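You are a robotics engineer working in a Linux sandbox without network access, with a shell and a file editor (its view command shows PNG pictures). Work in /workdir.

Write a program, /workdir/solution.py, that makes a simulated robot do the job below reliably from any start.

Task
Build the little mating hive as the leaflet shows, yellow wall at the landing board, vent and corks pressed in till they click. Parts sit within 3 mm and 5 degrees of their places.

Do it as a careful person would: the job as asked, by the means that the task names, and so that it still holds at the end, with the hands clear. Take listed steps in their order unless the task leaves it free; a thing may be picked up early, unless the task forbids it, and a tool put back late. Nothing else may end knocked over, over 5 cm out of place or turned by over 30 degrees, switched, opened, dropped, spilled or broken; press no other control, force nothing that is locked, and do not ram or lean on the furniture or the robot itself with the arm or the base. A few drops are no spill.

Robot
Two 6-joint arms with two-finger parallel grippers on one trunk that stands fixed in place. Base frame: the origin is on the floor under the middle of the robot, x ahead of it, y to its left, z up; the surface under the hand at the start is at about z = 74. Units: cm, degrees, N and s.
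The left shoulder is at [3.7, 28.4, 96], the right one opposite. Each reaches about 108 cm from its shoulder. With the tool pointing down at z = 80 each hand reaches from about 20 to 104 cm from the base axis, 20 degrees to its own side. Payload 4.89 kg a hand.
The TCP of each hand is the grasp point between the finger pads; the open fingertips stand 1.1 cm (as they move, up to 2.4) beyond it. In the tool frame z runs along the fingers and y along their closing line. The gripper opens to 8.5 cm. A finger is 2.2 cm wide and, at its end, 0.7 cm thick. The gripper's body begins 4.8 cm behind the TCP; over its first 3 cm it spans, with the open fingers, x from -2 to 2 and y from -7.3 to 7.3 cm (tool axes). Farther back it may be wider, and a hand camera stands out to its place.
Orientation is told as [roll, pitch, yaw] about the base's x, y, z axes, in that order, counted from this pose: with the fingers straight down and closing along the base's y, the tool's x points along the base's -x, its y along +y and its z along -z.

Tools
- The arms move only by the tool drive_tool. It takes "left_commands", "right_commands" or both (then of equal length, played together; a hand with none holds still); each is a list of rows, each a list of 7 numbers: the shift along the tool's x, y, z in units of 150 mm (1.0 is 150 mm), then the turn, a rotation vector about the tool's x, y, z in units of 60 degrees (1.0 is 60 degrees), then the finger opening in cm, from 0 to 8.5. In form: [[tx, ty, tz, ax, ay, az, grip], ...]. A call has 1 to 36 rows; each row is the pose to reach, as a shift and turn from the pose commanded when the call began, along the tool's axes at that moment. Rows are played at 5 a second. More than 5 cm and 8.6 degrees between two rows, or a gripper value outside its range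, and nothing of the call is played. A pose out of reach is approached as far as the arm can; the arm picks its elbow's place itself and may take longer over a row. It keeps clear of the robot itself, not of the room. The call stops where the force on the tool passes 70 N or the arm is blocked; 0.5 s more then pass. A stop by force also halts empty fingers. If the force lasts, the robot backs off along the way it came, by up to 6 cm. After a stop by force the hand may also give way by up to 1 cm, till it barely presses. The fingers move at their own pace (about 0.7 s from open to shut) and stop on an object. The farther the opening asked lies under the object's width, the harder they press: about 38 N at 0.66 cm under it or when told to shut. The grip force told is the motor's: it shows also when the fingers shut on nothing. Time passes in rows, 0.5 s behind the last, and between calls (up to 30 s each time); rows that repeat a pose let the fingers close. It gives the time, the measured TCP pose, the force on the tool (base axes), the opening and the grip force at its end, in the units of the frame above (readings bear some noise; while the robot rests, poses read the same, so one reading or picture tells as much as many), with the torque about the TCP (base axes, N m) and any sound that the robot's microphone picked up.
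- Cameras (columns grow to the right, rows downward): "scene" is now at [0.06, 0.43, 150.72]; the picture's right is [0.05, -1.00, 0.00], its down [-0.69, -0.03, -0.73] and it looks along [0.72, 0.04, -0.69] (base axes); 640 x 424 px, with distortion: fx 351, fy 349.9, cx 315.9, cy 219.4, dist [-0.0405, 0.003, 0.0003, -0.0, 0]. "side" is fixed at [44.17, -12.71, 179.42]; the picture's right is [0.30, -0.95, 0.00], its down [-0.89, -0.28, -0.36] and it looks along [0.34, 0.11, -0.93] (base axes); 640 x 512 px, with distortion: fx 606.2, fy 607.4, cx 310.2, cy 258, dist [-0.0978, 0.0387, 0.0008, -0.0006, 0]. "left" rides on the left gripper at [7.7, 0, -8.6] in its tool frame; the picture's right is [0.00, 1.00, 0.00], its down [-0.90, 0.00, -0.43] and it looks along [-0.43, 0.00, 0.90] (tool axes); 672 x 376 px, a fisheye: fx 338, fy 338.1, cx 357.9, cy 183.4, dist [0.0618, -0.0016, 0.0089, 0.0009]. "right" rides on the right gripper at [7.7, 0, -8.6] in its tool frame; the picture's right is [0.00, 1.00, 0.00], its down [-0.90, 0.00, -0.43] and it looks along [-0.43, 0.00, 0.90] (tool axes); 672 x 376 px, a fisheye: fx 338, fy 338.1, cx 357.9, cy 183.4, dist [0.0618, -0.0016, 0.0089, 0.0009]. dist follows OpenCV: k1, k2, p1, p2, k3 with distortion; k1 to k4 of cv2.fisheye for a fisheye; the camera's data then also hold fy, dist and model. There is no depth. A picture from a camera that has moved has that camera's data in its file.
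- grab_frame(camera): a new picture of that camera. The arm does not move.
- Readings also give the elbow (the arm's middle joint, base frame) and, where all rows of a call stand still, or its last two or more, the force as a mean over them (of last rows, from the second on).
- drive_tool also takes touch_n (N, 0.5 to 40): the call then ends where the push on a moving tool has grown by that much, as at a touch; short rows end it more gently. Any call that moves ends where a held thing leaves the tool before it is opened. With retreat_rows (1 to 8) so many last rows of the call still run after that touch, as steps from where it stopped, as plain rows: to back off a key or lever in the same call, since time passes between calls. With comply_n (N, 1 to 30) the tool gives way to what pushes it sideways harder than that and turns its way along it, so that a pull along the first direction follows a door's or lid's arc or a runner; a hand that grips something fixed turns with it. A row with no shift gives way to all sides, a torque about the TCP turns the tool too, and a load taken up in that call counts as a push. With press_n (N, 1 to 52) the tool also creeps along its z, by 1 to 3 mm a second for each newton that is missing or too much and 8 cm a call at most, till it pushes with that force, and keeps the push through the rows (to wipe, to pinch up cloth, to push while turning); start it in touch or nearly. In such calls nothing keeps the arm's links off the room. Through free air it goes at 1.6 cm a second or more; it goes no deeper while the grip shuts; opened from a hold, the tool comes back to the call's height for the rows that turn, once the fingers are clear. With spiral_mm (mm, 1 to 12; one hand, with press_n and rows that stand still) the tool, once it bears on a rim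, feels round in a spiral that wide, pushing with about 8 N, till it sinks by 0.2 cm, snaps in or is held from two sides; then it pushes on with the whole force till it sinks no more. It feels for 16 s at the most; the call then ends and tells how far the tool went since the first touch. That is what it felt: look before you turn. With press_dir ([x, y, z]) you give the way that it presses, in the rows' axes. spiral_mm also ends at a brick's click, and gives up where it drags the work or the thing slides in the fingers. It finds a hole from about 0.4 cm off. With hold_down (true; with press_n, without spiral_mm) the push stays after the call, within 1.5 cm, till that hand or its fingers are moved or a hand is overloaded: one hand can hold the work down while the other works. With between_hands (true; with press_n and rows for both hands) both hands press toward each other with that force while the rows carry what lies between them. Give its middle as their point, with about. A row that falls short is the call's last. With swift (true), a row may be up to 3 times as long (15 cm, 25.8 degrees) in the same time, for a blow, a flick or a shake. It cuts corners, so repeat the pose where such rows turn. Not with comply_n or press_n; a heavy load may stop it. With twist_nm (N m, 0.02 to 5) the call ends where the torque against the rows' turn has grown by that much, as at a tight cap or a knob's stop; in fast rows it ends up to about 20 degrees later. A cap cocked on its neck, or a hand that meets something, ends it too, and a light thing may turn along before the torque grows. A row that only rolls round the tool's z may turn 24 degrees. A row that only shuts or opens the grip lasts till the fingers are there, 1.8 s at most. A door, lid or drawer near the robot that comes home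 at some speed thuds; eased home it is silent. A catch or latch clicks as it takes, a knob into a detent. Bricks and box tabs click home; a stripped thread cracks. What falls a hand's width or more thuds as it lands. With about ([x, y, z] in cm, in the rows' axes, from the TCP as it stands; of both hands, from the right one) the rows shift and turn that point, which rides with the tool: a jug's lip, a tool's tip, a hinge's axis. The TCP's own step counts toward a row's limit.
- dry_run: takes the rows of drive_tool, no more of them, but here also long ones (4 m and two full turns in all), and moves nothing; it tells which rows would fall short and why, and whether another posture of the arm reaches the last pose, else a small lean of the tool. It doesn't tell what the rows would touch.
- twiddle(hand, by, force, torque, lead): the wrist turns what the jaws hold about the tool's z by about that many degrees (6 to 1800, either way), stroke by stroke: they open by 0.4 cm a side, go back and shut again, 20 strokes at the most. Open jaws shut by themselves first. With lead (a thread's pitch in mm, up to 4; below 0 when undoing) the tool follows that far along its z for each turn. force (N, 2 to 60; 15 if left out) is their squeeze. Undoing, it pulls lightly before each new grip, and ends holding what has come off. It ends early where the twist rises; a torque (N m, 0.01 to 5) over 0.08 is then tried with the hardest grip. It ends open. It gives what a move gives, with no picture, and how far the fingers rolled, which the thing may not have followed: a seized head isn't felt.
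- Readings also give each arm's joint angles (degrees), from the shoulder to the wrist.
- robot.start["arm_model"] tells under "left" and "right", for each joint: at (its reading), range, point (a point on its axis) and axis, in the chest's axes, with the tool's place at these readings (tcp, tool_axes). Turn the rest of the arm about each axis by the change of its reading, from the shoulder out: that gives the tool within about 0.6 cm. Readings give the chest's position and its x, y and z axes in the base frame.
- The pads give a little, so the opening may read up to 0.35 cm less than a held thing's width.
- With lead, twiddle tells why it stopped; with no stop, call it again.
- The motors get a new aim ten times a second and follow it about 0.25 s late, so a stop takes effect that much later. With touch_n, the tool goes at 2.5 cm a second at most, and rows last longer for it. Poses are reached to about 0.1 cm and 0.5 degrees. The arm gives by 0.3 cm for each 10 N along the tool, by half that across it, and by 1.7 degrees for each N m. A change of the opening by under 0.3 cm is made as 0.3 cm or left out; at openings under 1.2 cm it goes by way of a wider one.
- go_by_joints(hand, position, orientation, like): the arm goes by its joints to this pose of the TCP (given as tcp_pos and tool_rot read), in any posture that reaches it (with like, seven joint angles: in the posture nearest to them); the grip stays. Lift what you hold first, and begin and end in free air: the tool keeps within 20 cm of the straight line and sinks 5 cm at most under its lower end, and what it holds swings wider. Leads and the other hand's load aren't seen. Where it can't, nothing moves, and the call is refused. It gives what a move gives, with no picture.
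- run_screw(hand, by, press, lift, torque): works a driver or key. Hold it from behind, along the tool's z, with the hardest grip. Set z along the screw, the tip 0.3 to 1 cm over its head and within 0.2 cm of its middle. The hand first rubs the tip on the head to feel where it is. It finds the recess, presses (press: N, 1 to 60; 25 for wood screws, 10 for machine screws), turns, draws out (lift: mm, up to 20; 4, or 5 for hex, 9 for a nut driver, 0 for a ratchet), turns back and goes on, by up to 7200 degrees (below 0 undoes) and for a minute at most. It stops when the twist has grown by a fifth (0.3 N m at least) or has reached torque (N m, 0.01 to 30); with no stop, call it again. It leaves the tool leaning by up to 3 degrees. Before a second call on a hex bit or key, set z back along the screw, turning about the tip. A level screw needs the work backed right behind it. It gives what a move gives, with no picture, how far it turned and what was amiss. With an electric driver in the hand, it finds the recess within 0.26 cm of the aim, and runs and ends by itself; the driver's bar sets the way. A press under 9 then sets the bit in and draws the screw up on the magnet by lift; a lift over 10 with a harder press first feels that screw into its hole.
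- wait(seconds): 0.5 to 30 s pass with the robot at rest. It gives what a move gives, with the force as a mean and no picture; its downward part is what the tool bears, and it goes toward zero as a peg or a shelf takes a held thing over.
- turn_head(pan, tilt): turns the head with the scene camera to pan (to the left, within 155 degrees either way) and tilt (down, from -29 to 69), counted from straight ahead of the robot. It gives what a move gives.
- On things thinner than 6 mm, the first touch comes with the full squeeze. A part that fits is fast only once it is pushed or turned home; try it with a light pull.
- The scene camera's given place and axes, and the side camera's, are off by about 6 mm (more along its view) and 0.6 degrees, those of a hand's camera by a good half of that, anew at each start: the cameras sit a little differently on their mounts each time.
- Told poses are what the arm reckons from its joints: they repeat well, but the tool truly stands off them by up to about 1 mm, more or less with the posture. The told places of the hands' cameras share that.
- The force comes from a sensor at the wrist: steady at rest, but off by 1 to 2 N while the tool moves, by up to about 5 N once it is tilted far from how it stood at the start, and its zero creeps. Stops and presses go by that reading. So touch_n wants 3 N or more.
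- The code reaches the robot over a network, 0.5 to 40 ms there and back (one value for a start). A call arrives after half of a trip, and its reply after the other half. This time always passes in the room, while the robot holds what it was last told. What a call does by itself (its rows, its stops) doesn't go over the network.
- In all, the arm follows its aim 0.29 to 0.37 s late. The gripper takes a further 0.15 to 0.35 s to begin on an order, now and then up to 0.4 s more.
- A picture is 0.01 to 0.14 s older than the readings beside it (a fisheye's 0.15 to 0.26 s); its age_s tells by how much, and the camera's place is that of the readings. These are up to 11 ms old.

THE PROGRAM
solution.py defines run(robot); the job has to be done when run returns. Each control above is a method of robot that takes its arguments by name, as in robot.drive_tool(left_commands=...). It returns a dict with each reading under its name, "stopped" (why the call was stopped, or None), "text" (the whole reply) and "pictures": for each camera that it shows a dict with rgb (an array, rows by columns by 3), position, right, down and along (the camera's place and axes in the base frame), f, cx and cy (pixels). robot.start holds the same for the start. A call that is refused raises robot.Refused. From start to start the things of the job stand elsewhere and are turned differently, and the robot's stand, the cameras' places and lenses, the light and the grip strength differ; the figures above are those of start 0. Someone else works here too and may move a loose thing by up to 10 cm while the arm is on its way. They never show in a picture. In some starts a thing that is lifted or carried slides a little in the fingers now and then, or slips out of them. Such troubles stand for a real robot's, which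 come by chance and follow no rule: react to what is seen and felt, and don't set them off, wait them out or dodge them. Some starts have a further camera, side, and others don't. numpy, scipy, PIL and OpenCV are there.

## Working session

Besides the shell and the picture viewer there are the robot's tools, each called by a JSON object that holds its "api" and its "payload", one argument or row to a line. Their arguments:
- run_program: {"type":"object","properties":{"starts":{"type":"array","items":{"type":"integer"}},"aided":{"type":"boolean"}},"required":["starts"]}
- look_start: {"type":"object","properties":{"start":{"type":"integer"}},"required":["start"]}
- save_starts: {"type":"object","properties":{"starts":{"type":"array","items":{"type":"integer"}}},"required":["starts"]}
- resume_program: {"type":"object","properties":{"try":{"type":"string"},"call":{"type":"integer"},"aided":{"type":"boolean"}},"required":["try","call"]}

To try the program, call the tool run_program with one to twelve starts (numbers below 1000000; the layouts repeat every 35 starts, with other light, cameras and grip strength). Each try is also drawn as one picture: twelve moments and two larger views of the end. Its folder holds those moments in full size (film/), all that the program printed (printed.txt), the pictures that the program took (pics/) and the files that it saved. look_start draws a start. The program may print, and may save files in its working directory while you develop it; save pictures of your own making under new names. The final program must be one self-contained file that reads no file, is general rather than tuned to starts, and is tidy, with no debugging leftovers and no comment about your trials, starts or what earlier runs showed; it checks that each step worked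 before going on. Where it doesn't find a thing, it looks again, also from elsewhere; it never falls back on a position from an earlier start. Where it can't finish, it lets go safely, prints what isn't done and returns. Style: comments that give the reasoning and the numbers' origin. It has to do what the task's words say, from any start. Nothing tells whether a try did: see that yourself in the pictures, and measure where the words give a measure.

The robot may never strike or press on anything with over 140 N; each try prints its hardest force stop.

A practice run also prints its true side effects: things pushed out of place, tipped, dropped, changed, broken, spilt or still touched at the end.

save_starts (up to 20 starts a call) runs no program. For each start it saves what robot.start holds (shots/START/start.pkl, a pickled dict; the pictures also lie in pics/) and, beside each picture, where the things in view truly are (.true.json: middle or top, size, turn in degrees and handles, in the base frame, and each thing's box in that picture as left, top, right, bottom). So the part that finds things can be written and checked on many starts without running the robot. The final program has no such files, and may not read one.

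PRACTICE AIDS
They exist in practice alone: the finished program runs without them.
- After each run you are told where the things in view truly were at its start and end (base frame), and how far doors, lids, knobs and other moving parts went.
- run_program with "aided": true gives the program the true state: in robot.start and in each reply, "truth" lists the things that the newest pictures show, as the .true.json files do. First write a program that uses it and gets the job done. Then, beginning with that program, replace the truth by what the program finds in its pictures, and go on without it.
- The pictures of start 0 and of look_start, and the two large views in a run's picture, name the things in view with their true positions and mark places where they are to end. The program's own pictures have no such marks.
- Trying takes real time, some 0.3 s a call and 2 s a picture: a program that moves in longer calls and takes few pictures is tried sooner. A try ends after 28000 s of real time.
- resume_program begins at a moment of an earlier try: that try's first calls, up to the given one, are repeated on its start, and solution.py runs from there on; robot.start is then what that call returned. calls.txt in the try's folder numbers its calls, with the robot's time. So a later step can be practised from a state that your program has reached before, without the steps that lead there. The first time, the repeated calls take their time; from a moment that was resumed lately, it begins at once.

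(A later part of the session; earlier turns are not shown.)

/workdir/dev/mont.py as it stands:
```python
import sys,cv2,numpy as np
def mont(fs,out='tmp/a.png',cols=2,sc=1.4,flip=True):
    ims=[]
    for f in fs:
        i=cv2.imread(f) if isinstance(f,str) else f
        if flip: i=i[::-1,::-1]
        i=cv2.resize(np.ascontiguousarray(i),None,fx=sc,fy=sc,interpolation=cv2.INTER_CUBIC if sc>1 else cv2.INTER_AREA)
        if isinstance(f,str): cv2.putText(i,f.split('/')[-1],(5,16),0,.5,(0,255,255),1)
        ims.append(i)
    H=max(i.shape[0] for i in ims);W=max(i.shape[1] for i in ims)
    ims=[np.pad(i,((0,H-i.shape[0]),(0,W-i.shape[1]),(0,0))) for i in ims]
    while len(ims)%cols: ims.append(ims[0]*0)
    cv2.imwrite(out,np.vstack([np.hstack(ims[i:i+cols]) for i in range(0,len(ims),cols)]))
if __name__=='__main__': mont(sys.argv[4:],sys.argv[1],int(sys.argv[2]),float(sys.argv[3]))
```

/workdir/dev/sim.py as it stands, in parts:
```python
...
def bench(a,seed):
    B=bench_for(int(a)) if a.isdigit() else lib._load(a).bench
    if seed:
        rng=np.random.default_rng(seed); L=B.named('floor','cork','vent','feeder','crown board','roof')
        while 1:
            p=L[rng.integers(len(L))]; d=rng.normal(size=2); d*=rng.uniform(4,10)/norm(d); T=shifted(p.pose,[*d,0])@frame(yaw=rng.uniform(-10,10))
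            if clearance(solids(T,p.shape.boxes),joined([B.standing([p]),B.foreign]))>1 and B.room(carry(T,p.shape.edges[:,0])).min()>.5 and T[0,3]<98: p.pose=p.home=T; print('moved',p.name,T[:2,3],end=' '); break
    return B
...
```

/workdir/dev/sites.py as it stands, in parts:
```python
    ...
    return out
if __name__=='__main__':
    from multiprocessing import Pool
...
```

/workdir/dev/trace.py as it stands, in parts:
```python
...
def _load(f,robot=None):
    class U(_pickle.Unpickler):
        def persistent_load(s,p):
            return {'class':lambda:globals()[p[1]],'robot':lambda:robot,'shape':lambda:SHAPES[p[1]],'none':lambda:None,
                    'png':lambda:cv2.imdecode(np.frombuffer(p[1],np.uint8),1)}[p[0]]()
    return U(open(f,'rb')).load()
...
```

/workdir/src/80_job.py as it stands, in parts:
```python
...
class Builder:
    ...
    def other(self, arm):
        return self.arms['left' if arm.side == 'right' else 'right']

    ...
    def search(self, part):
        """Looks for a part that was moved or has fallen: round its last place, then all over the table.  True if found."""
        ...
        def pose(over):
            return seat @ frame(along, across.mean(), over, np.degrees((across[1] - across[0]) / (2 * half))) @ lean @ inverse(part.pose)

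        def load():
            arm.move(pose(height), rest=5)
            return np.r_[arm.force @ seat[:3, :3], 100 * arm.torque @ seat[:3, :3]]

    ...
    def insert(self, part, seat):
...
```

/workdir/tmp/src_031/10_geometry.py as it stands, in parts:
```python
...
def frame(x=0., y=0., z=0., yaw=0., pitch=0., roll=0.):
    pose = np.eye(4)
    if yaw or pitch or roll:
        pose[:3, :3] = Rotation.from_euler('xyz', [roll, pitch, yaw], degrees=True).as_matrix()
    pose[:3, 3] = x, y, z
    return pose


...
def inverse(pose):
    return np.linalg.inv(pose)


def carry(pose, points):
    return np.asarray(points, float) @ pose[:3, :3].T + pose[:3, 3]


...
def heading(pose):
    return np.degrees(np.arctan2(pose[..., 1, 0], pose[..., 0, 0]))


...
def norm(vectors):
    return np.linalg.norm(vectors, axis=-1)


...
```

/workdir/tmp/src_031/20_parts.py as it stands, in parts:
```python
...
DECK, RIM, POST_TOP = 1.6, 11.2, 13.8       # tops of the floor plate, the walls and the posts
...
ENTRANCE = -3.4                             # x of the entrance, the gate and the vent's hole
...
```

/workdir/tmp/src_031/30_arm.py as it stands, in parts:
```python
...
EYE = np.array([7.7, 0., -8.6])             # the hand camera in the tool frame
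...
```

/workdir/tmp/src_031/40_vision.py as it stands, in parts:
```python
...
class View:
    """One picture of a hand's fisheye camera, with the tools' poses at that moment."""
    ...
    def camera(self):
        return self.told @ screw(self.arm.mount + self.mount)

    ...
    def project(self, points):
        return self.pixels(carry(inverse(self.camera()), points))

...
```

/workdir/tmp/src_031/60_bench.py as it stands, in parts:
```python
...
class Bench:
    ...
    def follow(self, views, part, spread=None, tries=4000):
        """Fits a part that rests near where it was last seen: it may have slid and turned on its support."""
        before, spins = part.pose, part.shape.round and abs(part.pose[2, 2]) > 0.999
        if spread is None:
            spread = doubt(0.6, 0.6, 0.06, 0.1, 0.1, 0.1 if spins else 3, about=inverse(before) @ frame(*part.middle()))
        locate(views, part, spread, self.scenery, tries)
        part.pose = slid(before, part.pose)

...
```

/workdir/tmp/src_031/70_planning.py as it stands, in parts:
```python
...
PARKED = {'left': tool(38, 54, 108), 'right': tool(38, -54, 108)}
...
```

```bash
cd /workdir && cp tmp/final_031.py solution.py; cat src/60_bench.py
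```

```text
# ---------------------------------------------------------------- what stands on the table

# The leaflet's parts, those first that are hardest to mistake for another.
BILL = ['roof', 'floor', 'crown board', 'feeder', 'yellow wall', 'excluder', *['frame'] * 4, 'white wall',
        'end wall', 'end wall', 'gate', 'vent', 'cork', 'cork']
AREA = (45, -70), (112, 85)                 # the part of the room that the hands can work in
SURE = 0.5                                  # a false guess hardly ever finds this share of its edges


def rest_pose(name):
    return frame(z=TABLE - (RACKS[name][0][0][2] if name in RACKS else 0))


def squared(shape, pose):
    """A pose turned about the shape's middle until the axis that is nearest to the vertical stands vertical."""
    up = pose[:3, abs(pose[2, :3]).argmax()]
    middle, axis = frame(*carry(pose, shape.middle)), np.cross(up * np.sign(up[2]), [0, 0, 1])
    return middle @ screw([0, 0, 0, *unit(axis) * np.degrees(np.arcsin(norm(axis)))]) @ inverse(middle) @ pose


def ranked(guesses):
    return sorted(guesses, key=Part.merit, reverse=True)


def distinct(guesses, distance):
    """Those guesses that lie apart from all before them."""
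    return [there for index, there in enumerate(guesses)
            if all(norm(there.middle() - other.middle()) > distance for other in guesses[:index])]


class Bench:
    """The parts, their racks and whatever else is in the way."""

    def __init__(self):
        self.parts, self.racks = [], []
        self.foreign = joined([])
        self.margins = np.full((1, 1), np.inf)      # how far each cell of the area lies inside the table's edge
        self.front = AREA[0][0]                     # x of the table's edge toward the robot

    def named(self, *names):
        """The parts of some kinds, without the fallen ones."""
        return [part for part in self.parts if part.name in names and not part.fallen()]

    def nearest(self, name, pose, but=()):
        return min((part for part in self.named(name) if part not in but),
                   key=lambda part: norm(part.pose[:3, 3] - pose[:3, 3]), default=None)

    def standing(self, but=(), core=False):
        """The solids of the racks and of the parts that no hand holds."""
        return joined([solids(part.pose, part.shape.opaque if core else part.shape.boxes)
                       for part in self.parts if not part.arm and part not in but] + self.racks)

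    def obstacles(self, but=()):
        top = solids(np.eye(4), [box(self.front - 0.3, 150, -150, 150, TABLE - 10, TABLE)])
        return joined([self.standing(but), self.foreign, top])

    def covers(self, view, but=()):
        return joined([view.hands] + [solids(part.seen_from(view), part.shape.opaque)
                                      for part in self.parts if part.arm and part not in but])

    def scenery(self, view, part):
        """What may hide a part in a view."""
        if part.name == 'pads':
            return joined([])
        return joined([self.covers(view, [part]), self.standing([part], core=True)])

    def chart(self, views, area=AREA, but=()):
        return Chart(views, *area, lambda view: joined([self.covers(view), self.standing(but, core=True)]))

    def find(self, name, shape, chart, rest, but=()):
        """The best place for such a part that no known part takes, or None if nothing looks like it."""
        taken = self.standing(but, core=True)

        def scenery(view, part):
            rack = solids(part.pose, RACKS[name] if rest[2, 2] > 0.9 and rest[2, 3] > TABLE else [])
            return joined([self.covers(view), taken, rack])

        vacant = (found for found in chart.candidates(shape, PAINT.get(name, 'pale'), rest)
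                  if self.room(found[1][:2, 3]) > 1 and clearance(solids(found[1], shape.opaque), taken) > -0.3)
        merits = {}
        for score, pose in itertools.islice(vacant, 16):
            part = Part(name, pose, shape)
            fit(chart.views, {part: STANDING}, scenery)
            LOG.append('%d/%d/%d'%(100*score,100*part.support,part.hits))
            # Half of a long wall's upper edges are those of its notches, which show little contrast.
            if score * part.support > (0.1 if name in ('yellow wall', 'white wall') else 0.22):
                merits[part] = score * part.merit()
        best = max(merits, key=merits.get, default=None)
        if best:
            locate(chart.views, best, STANDING, scenery)
            best.pose = slid(rest, best.pose)
        return best if best and best.support > 0.4 else None

    def follow(self, views, part, spread=None, tries=4000):
        """Fits a part that rests near where it was last seen: it may have slid and turned on its support."""
        before, spins = part.pose, part.shape.round and abs(part.pose[2, 2]) > 0.999
        if spread is None:
            spread = doubt(0.6, 0.6, 0.06, 0.1, 0.1, 0.1 if spins else 3, about=inverse(before) @ frame(*part.middle()))
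        locate(views, part, spread, self.scenery, tries)
        part.pose = slid(before, part.pose)

    def reconsider(self, views, part, start, spread, gain, tries=4000):
        """Searches widely for a part that has just been fitted.  True if that finds it better.

        A wide search finds some edges anywhere, so it is believed only if it finds more of them by some gain.
        """
        guess = Part(part.name, start, part.shape, part.arm)
        locate(views, guess, spread, lambda view, _: self.scenery(view, part), tries)
        TRACE('slid', self, guess.support, between(start, guess.pose), _truth(part.name, guess.seen_from(views[0])))
        better = guess.support > max(gain * part.support, 0.3)
        if better:
            part.pose, part.support = guess.pose, guess.support
        return better

    def fallen_guesses(self, name, shape, views, area, hints):
        """Guesses at a part that may lie any way up: first those that lie square on something, then those that lean."""
        others, fixed = self.obstacles(), self.obstacles([part for part in self.parts if part.support < SURE])
        spread = doubt(*[0.5] * 3, *[30 / shape.radius] * 3, about=frame(*shape.middle))

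        def guess(pose):
            there = Part(name, pose, shape)
            for _ in range(2):
                fit(views, {there: spread}, self.scenery, reaches=(6, 3, 1.5))
            return there

        def possible(pose, slack):
            # It has to rest on something.  It may overlap a part that shows badly, as it may have pushed that aside.
            body = solids(pose, shape.opaque)
            return (max(clearance(body, others), -clearance(body, fixed)) < slack < clearance(body, self.foreign)
                    and self.room(carry(pose, shape.middle)) > 0)

        def polished(guesses, count):
            # A fit may have caught on the wrong ones of some parallel edges, or lie far off along its right ones.
            slides = [doubt(*0.2 + axis * shape.radius / 2.5, *[10 / shape.radius] * 3, about=frame(*shape.middle)) for axis in np.eye(3)]
            for there, wider in itertools.product(guesses[:count], [1.4 * spread, *slides, 1.4 * spread]):
                locate(views, there, wider, self.scenery, 2500)
            return guesses

        poses = (pose for pose in Space(self, views, *area, PAINT.get(name, 'pale')).candidates(shape) if possible(pose, 1.2))
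        rough = polished(distinct(ranked(map(guess, [*hints, *itertools.islice(poses, 8)])), 1.0), 2)
        leaning = polished(ranked(guess(there.pose @ turn) for there in rough[:3] for turn in shape.look_alikes()), 4)
        leaning, square = [there for there in ranked(leaning) if possible(there.pose, 0.7)][:12], []
        for there in leaning:
            pose = squared(shape, there.pose)
            if np.radians(norm(between(pose, there.pose)[3:])) * shape.radius < 0.8:
                lying = shape.on_table(pose)
                square.append(Part(name, lying if pose[2, 3] - lying[2, 3] < 0.4 else pose, shape))
                self.follow(views, square[-1], tries=0)
        return square, leaning

    def unexplained(self, view):
        """A view without the edges of the known parts, from which a search could piece together almost anything."""
        rest = copy.copy(view)
        rest.usable = view.usable.copy()
        for part in self.parts:
            edges, _ = visible_edges(view, part, self.scenery(view, part))
            ends = view.project(carry(part.seen_from(view), edges[:, :1] + edges[:, 1:2] * [[-0.2], [0.2]]))
            cv2.polylines(rest.usable, ends.round().astype(np.int32), False, 0, 3)
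        return rest

    def align(self, views, guess):
        """Shifts some views of a guess alike, till they agree.  The tool stands up to 1 mm off its told pose."""
        spread = doubt(0.3, 0.3, 0.3, 5, 5, 5, about=frame(*guess.shape.middle))
        fit(views, {copy.copy(guess): spread}, self.scenery, views)
        mounts = [view.mount for view in views]
        for view in views:
            view.mount = np.mean(mounts, 0) * [1, 1, 0, 1, 1, 1]

    def guesses(self, part, views, area, places):
        """Where a lost part may be, the likeliest first: at one of some places, upright within an area, or fallen there."""
        views = [self.unexplained(view) for view in views]
        chart, standing = self.chart(views, area), [Part(part.name, place, part.shape) for place in places]
        for there, place in zip(standing, places):
            fit(views, {there: doubt(0.2, 0.1, 0.03, 0.3, 0.3, 0.5)}, self.scenery, reaches=(4, 2.5, 1.5))
            there.pose = slid(place, there.pose)
        for rest in [frame(z=TABLE)] + [rest_pose(part.name)] * (part.name in RACKS):
            standing += filter(None, [self.find(part.name, part.shape, chart, rest)])
        hints = [there.pose for there in standing if there.support > 0.25]
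        square, leaning = self.fallen_guesses(part.name, part.shape, views, area, hints)
        # The more a pose is free to move, the more edges it finds anywhere.  A board hardly ever lands on its head.
        for group, credit in ((standing, 1.15), (square, 1.12), (leaning, 1.0)):
            for there in group:
                there.credit = credit * (0.8 if there.name in RACKS and there.pose[2, 2] < -0.9 else 1)
        return ranked(standing + square + leaning)

    def missing(self):
        return [name for index, name in enumerate(BILL) if BILL[:index].count(name) >= len(self.named(name))]

    def adjust(self, views, fingers):
        """Fits all parts and the cameras' mounts together."""
        doubts = {**{part: STANDING for part in self.parts}, **{part: EXACT for part in fingers}}
        fit(views, doubts, self.scenery, [part.arm for part in fingers], reaches=(5, 3, 2, 1.5, 1.5))
        for part in self.parts:
            part.pose = part.home = slid(rest_pose(part.name), part.pose)
        self.racks = [solids(part.pose, RACKS[part.name]) for part in self.parts if part.name in RACKS]

    def take_stock(self, views, fingers):
        """Finds the parts that are still missing.

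        Large parts come first: they tell the mounts' turn and what is hidden, which sharpens the chart for the rest.
        """
        for wanted in (BILL[:4], BILL[:13], BILL):
            chart = self.chart(views)
            for name in filter(wanted.__contains__, self.missing()):
                LOG.append('\n'+name)
                part = self.find(name, SHAPES[name], chart, rest_pose(name))
                if part:
                    self.parts.append(part)
                    if name in RACKS:
                        self.racks.append(solids(part.pose, RACKS[name]))
            self.adjust(views, fingers)
            self.map_table(self.chart(views))

    def map_table(self, chart):
        """Maps the table, and what stands on it that is no known part."""
        votes, sights = 0, 0
        for view, image, weight in chart.projections(TABLE):
            votes, sights = votes + weight * likeness(image, 'table', view.arm.cast), sights + weight
        seen, share = sights > 0.02, votes / (sights + 1e-6)
        # The table is the convex outline of the largest patch that the views agree on and of the parts.
        agreed = cv2.morphologyEx(np.uint8(seen & (share > 0.6)), cv2.MORPH_OPEN, np.ones((5, 5)))
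        patch = max(cv2.findContours(agreed, cv2.RETR_EXTERNAL, cv2.CHAIN_APPROX_SIMPLE)[0], key=cv2.contourArea)[:, 0]
        outline = np.vstack([patch, *[(part.pose[:2, 3] - AREA[0]) / CELL for part in self.parts]])
        table = cv2.fillConvexPoly(np.zeros_like(agreed), cv2.convexHull(outline.astype(np.int32)), 1)
        self.margins = cv2.distanceTransform(table, cv2.DIST_L2, 5) * CELL
        self.front = AREA[0][0] + CELL * np.median(table[table.any(1)].argmax(1))
        strange = cv2.morphologyEx(np.uint8(seen & (share < 0.15) & (self.margins > 1.5)), cv2.MORPH_OPEN, np.ones((5, 5)))
        # Each foreign thing counts as twice as tall as it is wide, up to the leaflets' 28 cm, in strips 3 cm wide.
        count, labels, stats, _ = cv2.connectedComponentsWithStats(strange)
        blocks = []
        for label, row in itertools.product(range(1, count), range(0, len(labels), 10)):
            cells = chart.cells[row:row + 10][labels[row:row + 10] == label]
            height = min(28, 2 * CELL * np.sqrt(stats[label, cv2.CC_STAT_AREA]))
            if len(cells):
                blocks.append([[*cells.min(0), TABLE], [*cells.max(0), TABLE + height]])
        self.foreign = solids(np.eye(4), blocks)

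    def room(self, points):
        """How far points lie inside the table's edge."""
        cell = np.clip((np.asarray(points)[..., :2] - AREA[0]) / CELL, 0, np.array(self.margins.shape[::-1]) - 1).astype(int)
        return self.margins[cell[..., 1], cell[..., 0]]
```

```bash
cd /workdir; cat dev/lib.py; cat src/20_parts.py | sed -n 60,175p; grep -n "STEP" runs/033_start1036/log.txt | head -8; sed -n 1,45p src/40_vision.py
```

```text
import sys,glob,json,pickle,time
sys.path.insert(0,'/workdir/dev')
for _f in sorted(glob.glob('/workdir/src/*.py')): exec(compile(open(_f).read(),_f,'exec'),globals())
from mont import mont
np.set_printoptions(suppress=True,linewidth=200,precision=2)
class FakeArm:
    def __init__(s,side): s.side=side; s.mount=np.zeros(6)
def survey_views(run):
    log=pickle.load(open(f'/workdir/runs/{run}/log.pkl','rb')); fs=sorted(glob.glob(f'/workdir/runs/{run}/pics/*.png')); fs=[f for f in fs if '/000_' not in f]
    arms={s:FakeArm(s) for s in('left','right')}; V=[]
    for (side,p,pose,gap,truth),f in zip(log,fs):
        a=arms[side]; a.pose=pose; a.gap=gap; p['rgb']=cv2.imread(f)[:,:,::-1].copy(); V.append(View(a,p))
    return V,arms
NAMES={'hive floor':('floor',0),'yellow front wall':('yellow wall',0),'white long wall':('white wall',0),'end wall':('end wall',90),'comb frame':('frame',90),'queen excluder':('excluder',90),'feeder tub':('feeder',90),'entrance gate':('gate',0),'crown board':('crown board',0),'hive roof':('roof',0),'vent insert':('vent',0),'cork stopper':('cork',0)}
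def truth_parts(things):
    o=[]
    for t in things:
        n,dy=NAMES[t['name']]; T=frame(t['centre'][0],t['centre'][1],t['foot_top_z'][0],t['yaw']+dy)
        if n=='floor': T=T@frame(0,1.5,0)
        if n=='yellow wall': T=T@frame(0,.4,0)
        o.append(Part(n,T))
    return o
LAY=pickle.load(open('/workdir/tmp/lay.pkl','rb'))
def overlay(view,parts,z=2,scenery=None,extra=(),crop=False,col=(0,0,255)):
    im=cv2.resize(view.picture['rgb'][:,:,::-1],None,fx=z,fy=z,interpolation=cv2.INTER_CUBIC); U=[]
    for p in parts:
        e,w=visible_edges(view,p,scenery(view,p) if scenery else view.hands)
        for u in view.project(carry(p.seen_from(view),e[:,0])) if len(e) else []:
            cv2.circle(im,tuple(np.round(((u+.5)*z-.5)*8).astype(int)),6,col,-1,cv2.LINE_AA,3); U.append(u)
    for T,bx in extra:
        for u in view.project(carry(T,Shape(bx).edges[:,0])): cv2.circle(im,tuple(np.round(((u+.5)*z-.5)*8).astype(int).clip(-99999,99999)),5,(0,255,0),-1,cv2.LINE_AA,3)
    if crop and U:
        U=np.array(U); a=np.maximum((U.min(0)-15)*z,0).astype(int); b=((U.max(0)+15)*z).astype(int); im=im[a[1]:b[1],a[0]:b[0]]
    return im
LOG=[]; Part.credit=1.0
def renewb(b):
    for p in b.parts:
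        if p.name!='floor': p.shape=SHAPES[p.name]
        else: p.shape.middle,p.shape.radius=SHAPES['floor'].middle,SHAPES['floor'].radius
    if not hasattr(b,'front'): b.front=AREA[0][0]+CELL*np.median((b.margins>0)[(b.margins>0).any(1)].argmax(1))-.6; b.racks={p:solids(p.home,RACKS[p.name]) for p in b.racks}
    if isinstance(b.racks,dict): b.racks=list(b.racks.values())
    return b
def bench_for(s):
    import os
    for f in sorted(glob.glob(f'/workdir/runs/*_start{s}/surveyed.pkl'))[-1:]: return renewb(_load(f).bench)
    if os.path.exists(f'/workdir/tmp/bench{s}.pkl'):
        B=pickle.load(open(f'/workdir/tmp/bench{s}.pkl','rb'))
        for p in B.parts: p.home,p.grip,p.clicked=p.pose,None,False
        return renewb(B)
    B=Bench(); B.parts=truth_parts(LAY[s]); g=B.named('gate')[0].pose[:2,3]-[65.2,-9]
    for p in B.parts:
        if p.name in RACKS: B.racks.append(solids(p.pose,RACKS[p.name]))
    c=np.stack(np.meshgrid(*(np.arange(a,b,CELL) for a,b in zip(*AREA))),-1)
    B.margins=np.clip(np.minimum(c[...,0]-56.9-g[0],54+g[1]-c[...,1]),0,None)
    B.foreign=solids(np.eye(4),[box(100+g[0],112,-1+g[1],35+g[1],74,102),box(99+g[0],112,-70+g[1],-35+g[1],74,102)])
    rng=np.random.default_rng(s)
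    while 1:
        p=Part('cork',frame(rng.uniform(61,72)+g[0],rng.uniform(-20,35)+g[1],74))
        if clearance(p.solids(),B.standing(),5)>4: B.parts.append(p); B.front=56.9+g[0]; return B
_t=open('/workdir/dev/trace.py').read(); exec(_t[:_t.index('_run=run')],globals())
def TRACE(*a): pass
def fixview(view,B=None):
    view.image=cv2.GaussianBlur(view.picture['rgb'].astype(np.float32),(0,0),0.6)
    if not hasattr(view,'tools'): view.tools={view.arm:view.tool}; view.hands=solids(view.tool,hand_boxes(view.gap)[:-1]); view.mount=np.zeros(6)
    view.usable=np.pad(np.ones(np.subtract(view.image.shape[:2], 14), np.uint8), 7)
    view.tool=view.tools[view.arm]; return view
def loadv(f,many=False):
    B,views,part,before=_load(f); views=[fixview(v) for v in (views if isinstance(views,list) else [views])]
    return B,views if many else views[0],part,before
def run_views(run,first=0,last=9999,gap=8.53):
    """Views from a run's pics folder (tool pose from the camera's told pose)."""
    import re
    s=int(run.split('start')[-1]); arms={k:FakeArm(k) for k in SIDES}; nom={}; V=[]
    def pic(f):
        p=json.load(open(f)); p['rgb']=cv2.imread(f[:-4]+'png')[:,:,::-1].copy(); return p
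    ck=sorted(glob.glob(f'/workdir/runs/{run}/ck*.pkl'))
    for k,a in arms.items():
        a.pose,a.gap=np.eye(4),gap; t=View(a,pic(f'/workdir/runs/{run}/pics/000_{k}.json'),[a]).told
        st=pickle.load(open(f'/workdir/shots/{s}/start.pkl','rb')); r=st[k+'_tool_rot']
        nom[k]=inverse(frame(*st[k+'_tcp_pos'],r[2],r[1],r[0])@DOWN)@t
    for f in sorted(glob.glob(f'/workdir/runs/{run}/pics/*.json')):
        n,k=re.search(r'(\d+)_(\w+)\.json',f).groups()
        if int(n)>max(first,0) and int(n)<=last and k in arms:
            a=arms[k]; a.pose=View(a,pic(f),[a]).told@inverse(nom[k]); v=View(a,pic(f),[a]); v.tool=a.pose; v.n=int(n); V.append(v)
    return V,arms
        return inside

    def on_table(self, pose):
        """The pose at the height at which the shape touches the table.  The origin stands in for the floor's feet."""
        return raised(pose, TABLE - min(pose[2, 3], carry(pose, self.edges[:, 0])[:, 2].min()))

    def look_alikes(self):
        """The turns about its middle that leave the shape's outline much the same."""
        size, middle = self.high - self.low, frame(*self.middle)
        if self.round:
            turns = [frame(yaw=yaw, pitch=pitch) for pitch in range(0, 181, 45) for yaw in range(0, 360, 30 if pitch % 180 else 360)]
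        else:
            turns = [turn for turn in (screw([0, 0, 0, *vector]) for vector in Rotation.create_group('O').as_rotvec(degrees=True))
                     if abs(abs(turn[:3, :3]) @ size - size).max() < 0.7]
        return [middle @ turn @ inverse(middle) for turn in turns]

    def plus(self, other, pose):
        """This shape with another one built in, which stands square to it."""
        both = copy.copy(self)
        both.boxes = np.vstack([self.boxes, np.sort(carry(pose, other.boxes), 1)])
        both.opaque = np.vstack([self.opaque, np.sort(carry(pose, other.opaque), 1)])
        edges = other.edges @ pose[:3, :3].T
        edges[:, 0] += pose[:3, 3]
        both.edges = np.vstack([self.edges, edges])
        return both


def long_wall(front):
    """A long wall with notches for the frames and the excluder; the front one has entrance and rails."""
    cuts = [x + side * 0.91 for x in FRAME_NOTCHES for side in (-1, 1)] + [EXCLUDER_NOTCH - 0.36, EXCLUDER_NOTCH + 0.36]
    teeth = [box(x0, x1, -0.5, 0.5, 8.7, 9.6) for x0, x1 in np.reshape([-9.85, *cuts, 9.85], (-1, 2))]
    if not front:
        return teeth + [slab(9.85, 0.5, 0, 8.7)]
    rails = mirrored(2.3, 3.2, -1.3, -1.0, 0, 4.0, ys=(1,)) + mirrored(2.8, 3.2, -1.0, -0.5, 0, 4.0, ys=(1,))
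    return teeth + [slab(9.85, 0.5, 1.3, 8.7), box(-9.85, ENTRANCE - 2, -0.5, 0.5, 0, 1.3),
                    box(ENTRANCE + 2, 9.85, -0.5, 0.5, 0, 1.3), *np.add(rails, [ENTRANCE, 0, 0])]


SHAPES = {
    'floor': Shape([slab(11.6, 6.8, 0.4, DECK), box(-7.6, 0.8, -9.8, -6.8, 0.4, DECK), box(4.4, 4.83, -4, 4, DECK, 2.4),
                    *mirrored(9.95, 11.6, 5.15, 6.8, DECK, POST_TOP), *mirrored(9.35, 9.95, 6.25, 6.8, DECK, POST_TOP),
                    *mirrored(11.05, 11.6, 4.55, 5.15, DECK, POST_TOP), *mirrored(9.35, 9.95, 4.55, 5.15, DECK, POST_TOP)],
                   holes=[(ENTRANCE, 0, 1.52, DECK)]),
    'vent': Shape(discs=[(0, 0, 1.45, 0, 0.6), (0, 0, 2.0, 0.6, 0.9), (0, 0, 0.8, 0.9, 2.0)]),
    'end wall': Shape([slab(5.05, 0.5, 0, 9.6)], least=10),
    'yellow wall': Shape(long_wall(True)),
    'white wall': Shape(long_wall(False)),
    'gate': Shape([box(-2.7, 2.7, -0.2, 0.2, 0.9, 5.6), *mirrored(1.2, 2.7, -0.2, 0.2, 0, 0.9, ys=(1,))], spacing=0.15),
    'feeder': Shape([*mirrored(-3.9, 3.9, 2.15, 2.4, 0, 8.8, xs=(1,)), *mirrored(4.15, 4.4, -1.9, 1.9, 0, 8.8, ys=(1,)),
                     slab(4.15, 2.15, 0, 0.3), slab(4.15, 0.5, 0.3, 9.4)],
                    rounded=[(x, y, 0.5, 0, 8.8) for x in (-3.9, 3.9) for y in (-1.9, 1.9)]),
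    'excluder': Shape([slab(5.1, 0.3, 0, 8.6), slab(6.2, 0.3, 8.6, 9.5)]),
    'frame': Shape([slab(6.2, 0.85, 7.5, 8.4), *mirrored(4.2, 4.9, -0.8, 0.8, 0, 7.5, ys=(1,)), slab(4.2, 0.2, 0, 7.5)]),
    'crown board': Shape([slab(9.25, 6.2, 0, 0.7), *mirrored(9.25, 11.0, -4.45, 4.45, 0, 0.7, ys=(1,)), slab(0.8, 4.5, 0.7, 2.2)],
                         holes=[(-5, 0, 1.2, 0.7), (5, 0, 1.2, 0.7)]),
    'cork': Shape(discs=[(0, 0, 1.15, 0, 0.6), (0, 0, 1.5, 0.6, 2.0)]),
    'roof': Shape([slab(12.45, 7.65, 0, 3.37), slab(12.55, 7.75, 3.37, 3.76), slab(3.9, 0.88, 3.76, 5.7)]),
}

# The racks that hold the parts which cannot stand alone.  Each begins with its plate, which lies on the table.
RACKS = {
    'end wall': [slab(5.0, 2.0, -0.5, 0), *mirrored(0.7, 2.5, 0.6, 1.3, 0, 2.5)],
    **dict.fromkeys(('yellow wall', 'white wall'), [slab(9.3, 2.3, -0.5, 0), *mirrored(7.2, 9.1, 0.6, 1.3, 0, 2.5)]),
    'gate': [slab(3.7, 1.5, -0.4, 0), *mirrored(-3.7, 3.7, 0.25, 1.5, 0, 1.6, xs=(1,))],
    'excluder': [slab(6.6, 2.0, -0.7, -0.2), *mirrored(5.3, 6.6, -1.6, 1.6, -0.2, 8.6, ys=(1,)),
                 *mirrored(5.3, 6.6, 0.4, 1.6, 8.6, 9.4)],
    'frame': [slab(6.6, 1.8, -1.8, -1.3), *mirrored(5.3, 6.6, -1.8, 1.8, -1.3, 7.5, ys=(1,))],
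}

# The leaflet's steps from 2 on: each part with its place in the hive.
STEPS = [('vent', frame(ENTRANCE, 0, DECK - 0.6)),
         ('end wall', frame(10.5, 0, DECK, 90)), ('end wall', frame(-10.5, 0, DECK, 90)),
         ('white wall', frame(0, 5.7, DECK)), ('yellow wall', frame(0, -5.7, DECK)),
         ('gate', frame(ENTRANCE, -6.45, DECK)), ('feeder', frame(7.4, 0, DECK, 90)),
         ('excluder', frame(EXCLUDER_NOTCH, 0, RIM - 9.5, 90)),
         *[('frame', frame(x, 0, RIM - 8.4, 90)) for x in FRAME_NOTCHES],
         ('crown board', frame(0, 0, RIM)), ('cork', frame(5, 0, RIM + 0.1)), ('cork', frame(-5, 0, RIM + 0.1)),
         ('roof', frame(0, 0, POST_TOP - 3.0))]

# The heights of a part's foot at which it may catch on its way down: post tops, rim, rails, notches, rib, holes.
ENTRIES = {
    'vent': (DECK,), 'end wall': (POST_TOP,), 'white wall': (POST_TOP,), 'yellow wall': (POST_TOP,),
    'gate': (DECK + 4.0,), 'feeder': (POST_TOP, RIM, 2.4), 'excluder': (RIM, RIM - 8.6), 'frame': (RIM, RIM - 7.5),
    'crown board': (POST_TOP,), 'cork': (RIM + 0.7,), 'roof': (POST_TOP,),
}


class Part:
    """A part and where it is.  While an arm holds it, its pose is the one in that arm's tool frame."""

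    def __init__(self, name, pose, shape=None, arm=None):
        self.name, self.pose, self.arm = name, pose, arm
        self.shape = shape or SHAPES[name]
        self.support = self.hits = 0.0      # the share and the number of its edge samples that the last fit found
        self.home = pose                    # where it stood before it was last taken
        self.grip, self.clicked, self.credit = None, False, 1.0

    def seen_from(self, view):
        return view.tools[self.arm] @ self.pose if self.arm else self.pose

    def solids(self):
        return solids(self.pose, self.shape.boxes)

    def middle(self):
        return carry(self.pose, self.shape.middle)

    def fallen(self):
        return not self.arm and self.pose[2, 2] < 0.999

    def merit(self):
        """Ranks guesses at a pose: a high share of edges found counts for more, the more edges there were to find."""
        return self.credit * self.support * self.hits ** 0.5
14: 66 STEP 0 vent t=236
27: 86 STEP 1 end wall t=287
42:117 STEP 2 end wall t=367
55:148 STEP 3 white wall t=443
68:177 STEP 4 yellow wall t=521
82:206 STEP 5 gate t=600
94:231 STEP 6 feeder t=669
107:274 STEP 7 excluder t=767


# ---------------------------------------------------------------- pictures

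class View:
    """One picture of a hand's fisheye camera, with the tools' poses at that moment."""

    def __init__(self, arm, picture, arms):
        self.arm, self.gap, self.picture = arm, arm.gap, picture
        self.tools = {each: each.pose for each in arms}
        self.hands = joined([solids(arm.pose, hand_boxes(arm.gap)[:-1])]
                            + [arm_solids(other.side, other.pose, other.gap) for other in arms if other is not arm])
        self.mount = np.zeros(6)            # how this one picture is off, beyond the camera's mount
        self.image = cv2.GaussianBlur(picture['rgb'].astype(np.float32), (0, 0), 0.6)
        self.usable = np.pad(np.ones(np.subtract(self.image.shape[:2], 14), np.uint8), 7)      # without a border
        self.told = frame(*picture['position'])
        axes = np.stack([picture['right'], picture['down'], picture['along']], 1)
        self.told[:3, :3] = Rotation.from_matrix(axes).as_matrix()

    def camera(self):
        return self.told @ screw(self.arm.mount + self.mount)

    def pixels(self, points):
        """Projects points that are given in the camera's frame."""
        lens = self.picture
        radius = np.maximum(norm(points[..., :2]), 1e-9)
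        angle = np.arctan2(radius, points[..., 2])
        scale = angle * np.polyval([*lens['dist'][::-1], 1], angle ** 2) / radius
        return points[..., :2] * scale[..., None] * [lens['f'], lens['fy']] + [lens['cx'], lens['cy']]

    def project(self, points):
        return self.pixels(carry(inverse(self.camera()), points))

    def inside(self, pixels):
        pixels = np.clip(pixels + 0.5, 0, np.array(self.usable.shape[::-1]) - 1).astype(int)
        return self.usable[pixels[..., 1], pixels[..., 0]] > 0

    def rays(self, pixels):
        """The directions in the base frame in which some pixels look."""
        lens = self.picture
        flat = (pixels - [lens['cx'], lens['cy']]) / [lens['f'], lens['fy']]
        angle = norm(flat)
        for _ in range(5):
            angle = norm(flat) / np.polyval([*lens['dist'][::-1], 1], angle ** 2)
        return np.dstack([unit(flat) * np.sin(angle)[..., None], np.cos(angle)]) @ self.camera()[:3, :3].T
```

```bash
cd /workdir && sed -n 1,190p src/70_planning.py; P=runs/032_start1036/pics; ls $P | grep png | sort -n | awk -F_ '$1>320 && $1<440' | paste - - - - - - - - - -; cat $P/326_left.json
```

```text
# ---------------------------------------------------------------- planning

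SIDES = ('left', 'right')
PARKED = {'left': tool(38, 54, 108), 'right': tool(38, -54, 108)}

# How each part is held: its width there, the opening on the way in and on letting go, the lowest
# height that the pads may reach, and the places (x, y) and tool yaws to choose from.  The depths
# follow from the room beside the part in its rack and in the hive.
ACROSS, ALONG, ANY = (0, 180), (90, -90), range(0, 360, 30)
HOLDS = {
    'floor': (2.25, 4.4, 4.4, 11.35, [(x, y) for x in (-10.475, 10.475) for y in (-5.675, 5.675)], ALONG),
    'vent': (1.6, 3.8, 3.0, 1.0, [(0, 0)], ANY),
    'end wall': (1.0, 3.0, 2.6, 6.4, [(0, 0), (-2, 0), (2, 0)], ACROSS),
    'yellow wall': (1.0, 3.0, 2.6, 6.4, [(0, 0), (-3.5, 0), (3.5, 0)], ACROSS),
    'white wall': (1.0, 3.0, 2.6, 6.4, [(0, 0), (-3.5, 0), (3.5, 0)], ACROSS),
    'gate': (5.4, 7.0, 6.2, 3.7, [(0, 0)], ALONG),
    'feeder': (1.0, 2.4, 1.8, 8.2, [(0, 0)], ACROSS),
    'excluder': (0.6, 2.8, 1.3, 8.35, [(0, 0), (-2, 0), (2, 0)], ACROSS),
    'frame': (1.7, 2.6, 2.1, 7.4, [(0, 0), (-2, 0), (2, 0)], ACROSS),
    'crown board': (1.6, 3.8, 3.0, 0.85, [(0, 0), (0, -2.5), (0, 2.5)], ALONG),
    'cork': (3.0, 5.2, 4.2, 0.72, [(0, 0)], ANY),
    'roof': (1.7, 3.9, 3.2, 3.95, [(0, 0), (-2, 0), (2, 0)], ACROSS),
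}
# Where the fingers have no room at the very end, a part that is guided by then is let go a little early.
DROPS = {'frame': (0, 0.25, 0.5), 'excluder': (0, 0.25, 0.5), 'gate': (2.7,)}


class Grip:
    """A way to hold a part: the tool's pose in the part's frame, and the openings that go with it."""

    def __init__(self, pose, width, opening, release, cost):
        self.pose, self.width, self.opening, self.release, self.cost = pose, width, opening, release, cost

    def backed(self, pose, distance):
        """Where the hand is, so far before it takes hold or after it has let go."""
        return raised(pose, distance)


@functools.cache
def grips(name, fine):
    """All ways to hold a part.  A tilt about the closing line lengthens the reach, but upright is best."""
    width, opening, release, lowest, places, yaws = HOLDS[name]
    tilts = (17,) if name == 'gate' else range(-45, 46, 3 if fine else 15)
    # The posts stand over a wall's ends by 0.5 cm; the hand keeps another 0.6 off them for feeling its way in.
    half = SHAPES[name].high[0]
    posts = mirrored(half - 1.1, half + 1.5, -1.2, 1.2, 0, POST_TOP - DECK, ys=(1,)) if name.endswith('wall') else []
    # A round part meets the pads only along one upright line, so a tilted hand goes ahead till their lower corner
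    # is near that line.  At the end of the reach it has to do without.
    shortfalls = (0, 1) if fine and yaws is ANY else (0,)
    found = []
    for (x, y), yaw, tilt, short in itertools.product(places, range(0, 360, 5) if fine and yaws is ANY else yaws, tilts, shortfalls):
        tips = tool(x, y, lowest + 1.1 * abs(np.sin(np.radians(tilt))), yaw, tilt)
        if name == 'gate':
            # No finger fits between gate and wall: the pads take its edges, flush with its inner face.
            tips = tips @ frame(x=1.1 - 0.13)
        elif SHAPES[name].round and not short:
            tips = shifted(tips, tips[:3, 2] * [1, 1, 0])
        pose = tips @ frame(z=-fingertip(width))
        if (clearance(solids(pose, hand_boxes(opening)[2:]), solids(np.eye(4), SHAPES[name].boxes)) > 0.02
                and clearance(solids(pose, hand_boxes(width)), solids(np.eye(4), posts)) > 0):
            off_middle = 0 if name == 'floor' else np.hypot(x, y)
            found.append(Grip(pose, width, opening, release, (tilt / 20) ** 2 + 0.3 * off_middle + 1.5 * short))
    return found


def turns(name):
    """The turns about the vertical that leave a part the same."""
    yaws = ANY if SHAPES[name].round else (0,) if name in ('floor', 'yellow wall', 'white wall') else ACROSS
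    return np.array([frame(yaw=yaw) for yaw in yaws])


def strain(side, poses, height):
    """A cost for reaching poses and the ones so much higher: 0 when easy, infinite when out of reach."""
    spare = np.minimum(spare_reach(side, poses), spare_reach(side, raised(poses, height)))
    return np.where(spare > 0, np.maximum(0, 1 - spare / 5), np.inf)


def lift_for(part):
    """How far a part has to rise straight up to be out of its rack."""
    return max(3.0, RACKS[part.name][-1][1][2] + 1.3) if part.name in RACKS else 3.0


def hover_for(name, seat):
    """How far over its seat a part is lined up."""
    return ENTRIES[name][0] + 1.6 - seat[2, 3]


def hand_room(side, pose, gap, obstacles, height):
    """The least room round a hand that comes straight down to a pose from so much higher."""
    return min(clearance(arm_solids(side, raised(pose, step), gap), obstacles) for step in np.linspace(0, height, 4))


class Plan:
    """Which arm takes a part how, and where the part ends."""

    def __init__(self, side, grip, turn, drop, cost):
        self.side, self.grip, self.turn, self.drop, self.cost = side, grip, turn, drop, cost


def takings(part, obstacles):
    """The arms and grips with which a part can be taken where it stands, with their costs.

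    At the end of the reach or in a tight corner, only a grip between the usual ones may fit.  If none does,
    one that lacks a millimetre is tried: that is within the measures' error, and the hand comes in by touch.
    """
    options = []
    for fine, least in ((False, 0.08), (True, 0.08), (False, -0.1)):
        choice = grips(part.name, fine)
        poses = part.pose @ np.array([grip.pose for grip in choice])
        for side in SIDES:
            for grip, pose, cost in zip(choice, poses, strain(side, poses, max(lift_for(part), 5.0))):
                room = hand_room(side, pose, grip.opening, obstacles, 6.0) if cost < np.inf else least
                if room > least:
                    options.append((grip.cost + cost + max(0, 0.5 - room), side, grip))
        if options:
            break
    return options


def plans(part, target, hover, obstacles):
    """Ways to bring a part to a target, the best first."""
    variants, options = turns(part.name), []
    for cost, side, grip in takings(part, obstacles):
        ends = target @ variants @ grip.pose
        swing = 1 - ends[:, :3, 1] @ (part.pose @ grip.pose)[:3, 1]
        costs = cost + strain(side, ends, hover + 1) + 0.1 * swing + abs(posture(side, ends)[1]) / 600
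        options += [(total, side, grip, turn) for total, turn in zip(costs, variants) if total < np.inf]
    options.sort(key=lambda option: option[0])
    for batch in range(0, len(options), 60):
        found = []
        for cost, side, grip, turn in options[batch:batch + 60]:
            for drop in DROPS.get(part.name, (0,)):
                room = min(hand_room(side, raised(target @ turn @ grip.pose, drop), gap, obstacles, hover)
                           for gap in (grip.width, grip.release))
                if room > 0.06:
                    found.append(Plan(side, grip, turn, drop, cost + max(0, 0.5 - room)))
                    break
        yield from sorted(found, key=lambda plan: plan.cost)


def route(side, start, goal, gap, load, obstacles, sag=0.0, margin=1.3):
    """Rows from one pose to another that keep the hand and its load (solids in the tool frame) clear, or None.

    The way leads straight up, across and straight down; the longer ones rise higher and pull in
    toward the shoulder, where the arm has more room to turn.  On the way across, the load also
    stays clear if it hangs lower by the sag.
    """
    def room(pose, sunk=0.0):
        bodies = [arm_solids(side, pose, gap), moved(pose, load), moved(raised(pose, -sunk), load)]
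        return clearance(joined(bodies), obstacles, margin + 0.1)

    def corners(pose, height, pull):
        rises = [rise for rise in np.linspace(0, height - pose[2, 3], 12) if spare_reach(side, raised(pose, rise), passing=True) > least]
        inward = unit(SHOULDER[:2] * [1, 1 if side == 'left' else -1] - pose[:2, 3])
        return [pose, raised(pose, max(rises, default=0)), shifted(pose, [*(pull * inward), height - pose[2, 3]])]

    @functools.cache
    def passable(first, second, need, sunk):
        first, second = np.reshape([first, second], (2, 4, 4))
        poses = np.array([first, *line(side, first, second, 2.0)])
        return spare_reach(side, poses, passing=True).min() > least - 0.2 and all(room(pose, sunk) > need for pose in poses[1:])

    needs = [min(margin, room(start) - 0.1), margin, margin, margin, min(margin, room(goal) - 0.1)]
    pulls, least = (0, 7, 16, 28), min(0, spare_reach(side, start, passing=True) - 0.05)
    for rise, one, other in sorted(itertools.product((0, 2, 4, 7, 10, 14, 19), pulls, pulls),
                                   key=lambda way: 2 * way[0] + way[1] + way[2]):
        height = max(start[2, 3], goal[2, 3]) + rise
        points = corners(start, height, one) + corners(goal, height, other)[::-1]
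        legs = [(index, *leg) for index, leg in enumerate(zip(points, points[1:])) if norm(between(*leg)) > 1e-3]
        # The last legs are checked backward, as the room that a leg begins with counts for the leg before.
        if all(passable(*(tuple(pose.ravel()) for pose in leg[::-1 if index > 2 else 1]), needs[index], sag * (2 - abs(index - 2)) / 2)
               for index, *leg in legs):
            return [pose for _, first, second in legs for pose in line(side, first, second, 4.0) + [second]]
    return route(side, start, goal, gap, load, obstacles, sag - 1.5) if sag > 1 else None


def skim(side, start, goal, gap, load, obstacles):
    """Rows that carry a load toward a goal just over the table, for as far as that way is free.

    It rises by up to 3 cm over low things and ends 8 cm short of the goal.
    """
    way, rows = goal[:2, 3] - start[:2, 3], [start]
    for distance in np.arange(1.5, norm(way) - 8, 1.5):
        ahead = (shifted(start, [*distance * unit(way), rise]) for rise in (0, 1.5, 3) if start[2, 3] + rise > rows[-1][2, 3] - 0.1)
        pose = next((pose for pose in ahead if strain(side, pose, 10) < 1
                     and clearance(joined([arm_solids(side, pose, gap), moved(pose, load)]), obstacles) > 2), None)
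        if pose is None:
            break
326_left.png	328_left.png	331_left.png	333_left.png	335_left.png	337_left.png	340_left.png	343_left.png	346_left.png	348_left.png
350_left.png	352_left.png	355_right.png	357_right.png	359_right.png	361_right.png	365_left.png	367_left.png	370_left.png	373_left.png
378_right.png	380_right.png	383_right.png	386_right.png	389_right.png	395_right.png	397_right.png	399_right.png	401_right.png	403_right.png
405_right.png	408_right.png	411_right.png	414_right.png	416_right.png	418_right.png	420_right.png	422_right.png	425_right.png	427_right.png
430_right.png	433_right.png	435_right.png	437_right.png	439_right.png					
{"position": [43.07, 6.03, 115.97], "right": [-0.0085, 1.0, 0.0017], "down": [0.8623, 0.0065, 0.5064], "along": [0.5064, 0.0057, -0.8623], "f": 338.0, "cx": 357.9, "cy": 183.4, "fy": 338.1, "dist": [0.0618, -0.0016, 0.0089, 0.0009], "model": "fisheye", "age_s": 0.158}
```

```bash
cd /workdir && cat > tmp/g36.py <<'E'
import sys; sys.path.insert(0,'/workdir/dev')
from lib import *
from lib import _load
RUN='032_start1036'
def state():
    B=_load('/workdir/runs/033_start1036/ck206.pkl')
    B.hive.pose=frame(75.0,11.0,74,-5)@frame(0,1.5,0)
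    return B
def views(B,a,b):
    def pic(f):
        p=json.load(open(f)); p['rgb']=cv2.imread(f[:-4]+'png')[:,:,::-1].copy(); return p
    V=[]
    st={'left':None,'right':None}
    for f in sorted(glob.glob(f'/workdir/runs/{RUN}/pics/*.json')):
        n,k=re.search(r'(\d+)_(\w+)\.json',f).groups()
        if a<=int(n)<=b and k in B.arms:
            arm=B.arms[k]; arm.gap=8.5; B.other(arm).pose=PARKED[B.other(arm).side]
            told=View(arm,pic(f),[arm]).told
            cam=frame(*EYE); cam[:3,:3]=Rotation.from_matrix(np.array([[0,1,0],[-.902,0,-.431],[-.431,0,.902]]).T).as_matrix()
            arm.pose=told@inverse(cam); v=View(arm,pic(f),B.arms.values()); v.n=int(n); V.append(v)
    return V
if __name__=='__main__':
    B=state(); V=views(B,326,445)
    B.bench.follow(V[:12],B.hive); print(B.hive.pose[:3,3],heading(B.hive.pose),B.hive.support)
    c=carry(B.hive.pose,[ENTRANCE,-6.45,DECK+5]); T=[]
    for v in V:
        u=v.project(c[None])[0]; d=norm(v.camera()[:3,3]-c); side=(inverse(B.hive.pose)@v.camera())[1,3]
        if side<-12 and 40<u[0]<630 and 40<u[1]<340:
            r=int(338*7/d); im=cv2.getRectSubPix(v.picture['rgb'][:,:,::-1].copy(),(2*r,2*r),tuple(map(float,u)))
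            im=cv2.resize(im[::-1,::-1],(330,330),interpolation=cv2.INTER_CUBIC); cv2.putText(im,'%d %.0f'%(v.n,d),(4,16),0,.5,(0,255,255),1); T.append((d,im))
    T=[t for _,t in sorted(T,key=lambda t:t[0])[:8]]
    mont(T,'/workdir/tmp/a.png',4,1,False)
E
./py tmp/g36.py
```

```text
[75.21 12.32 74.  ] -4.5734312871166845 0.5647052357076131
```

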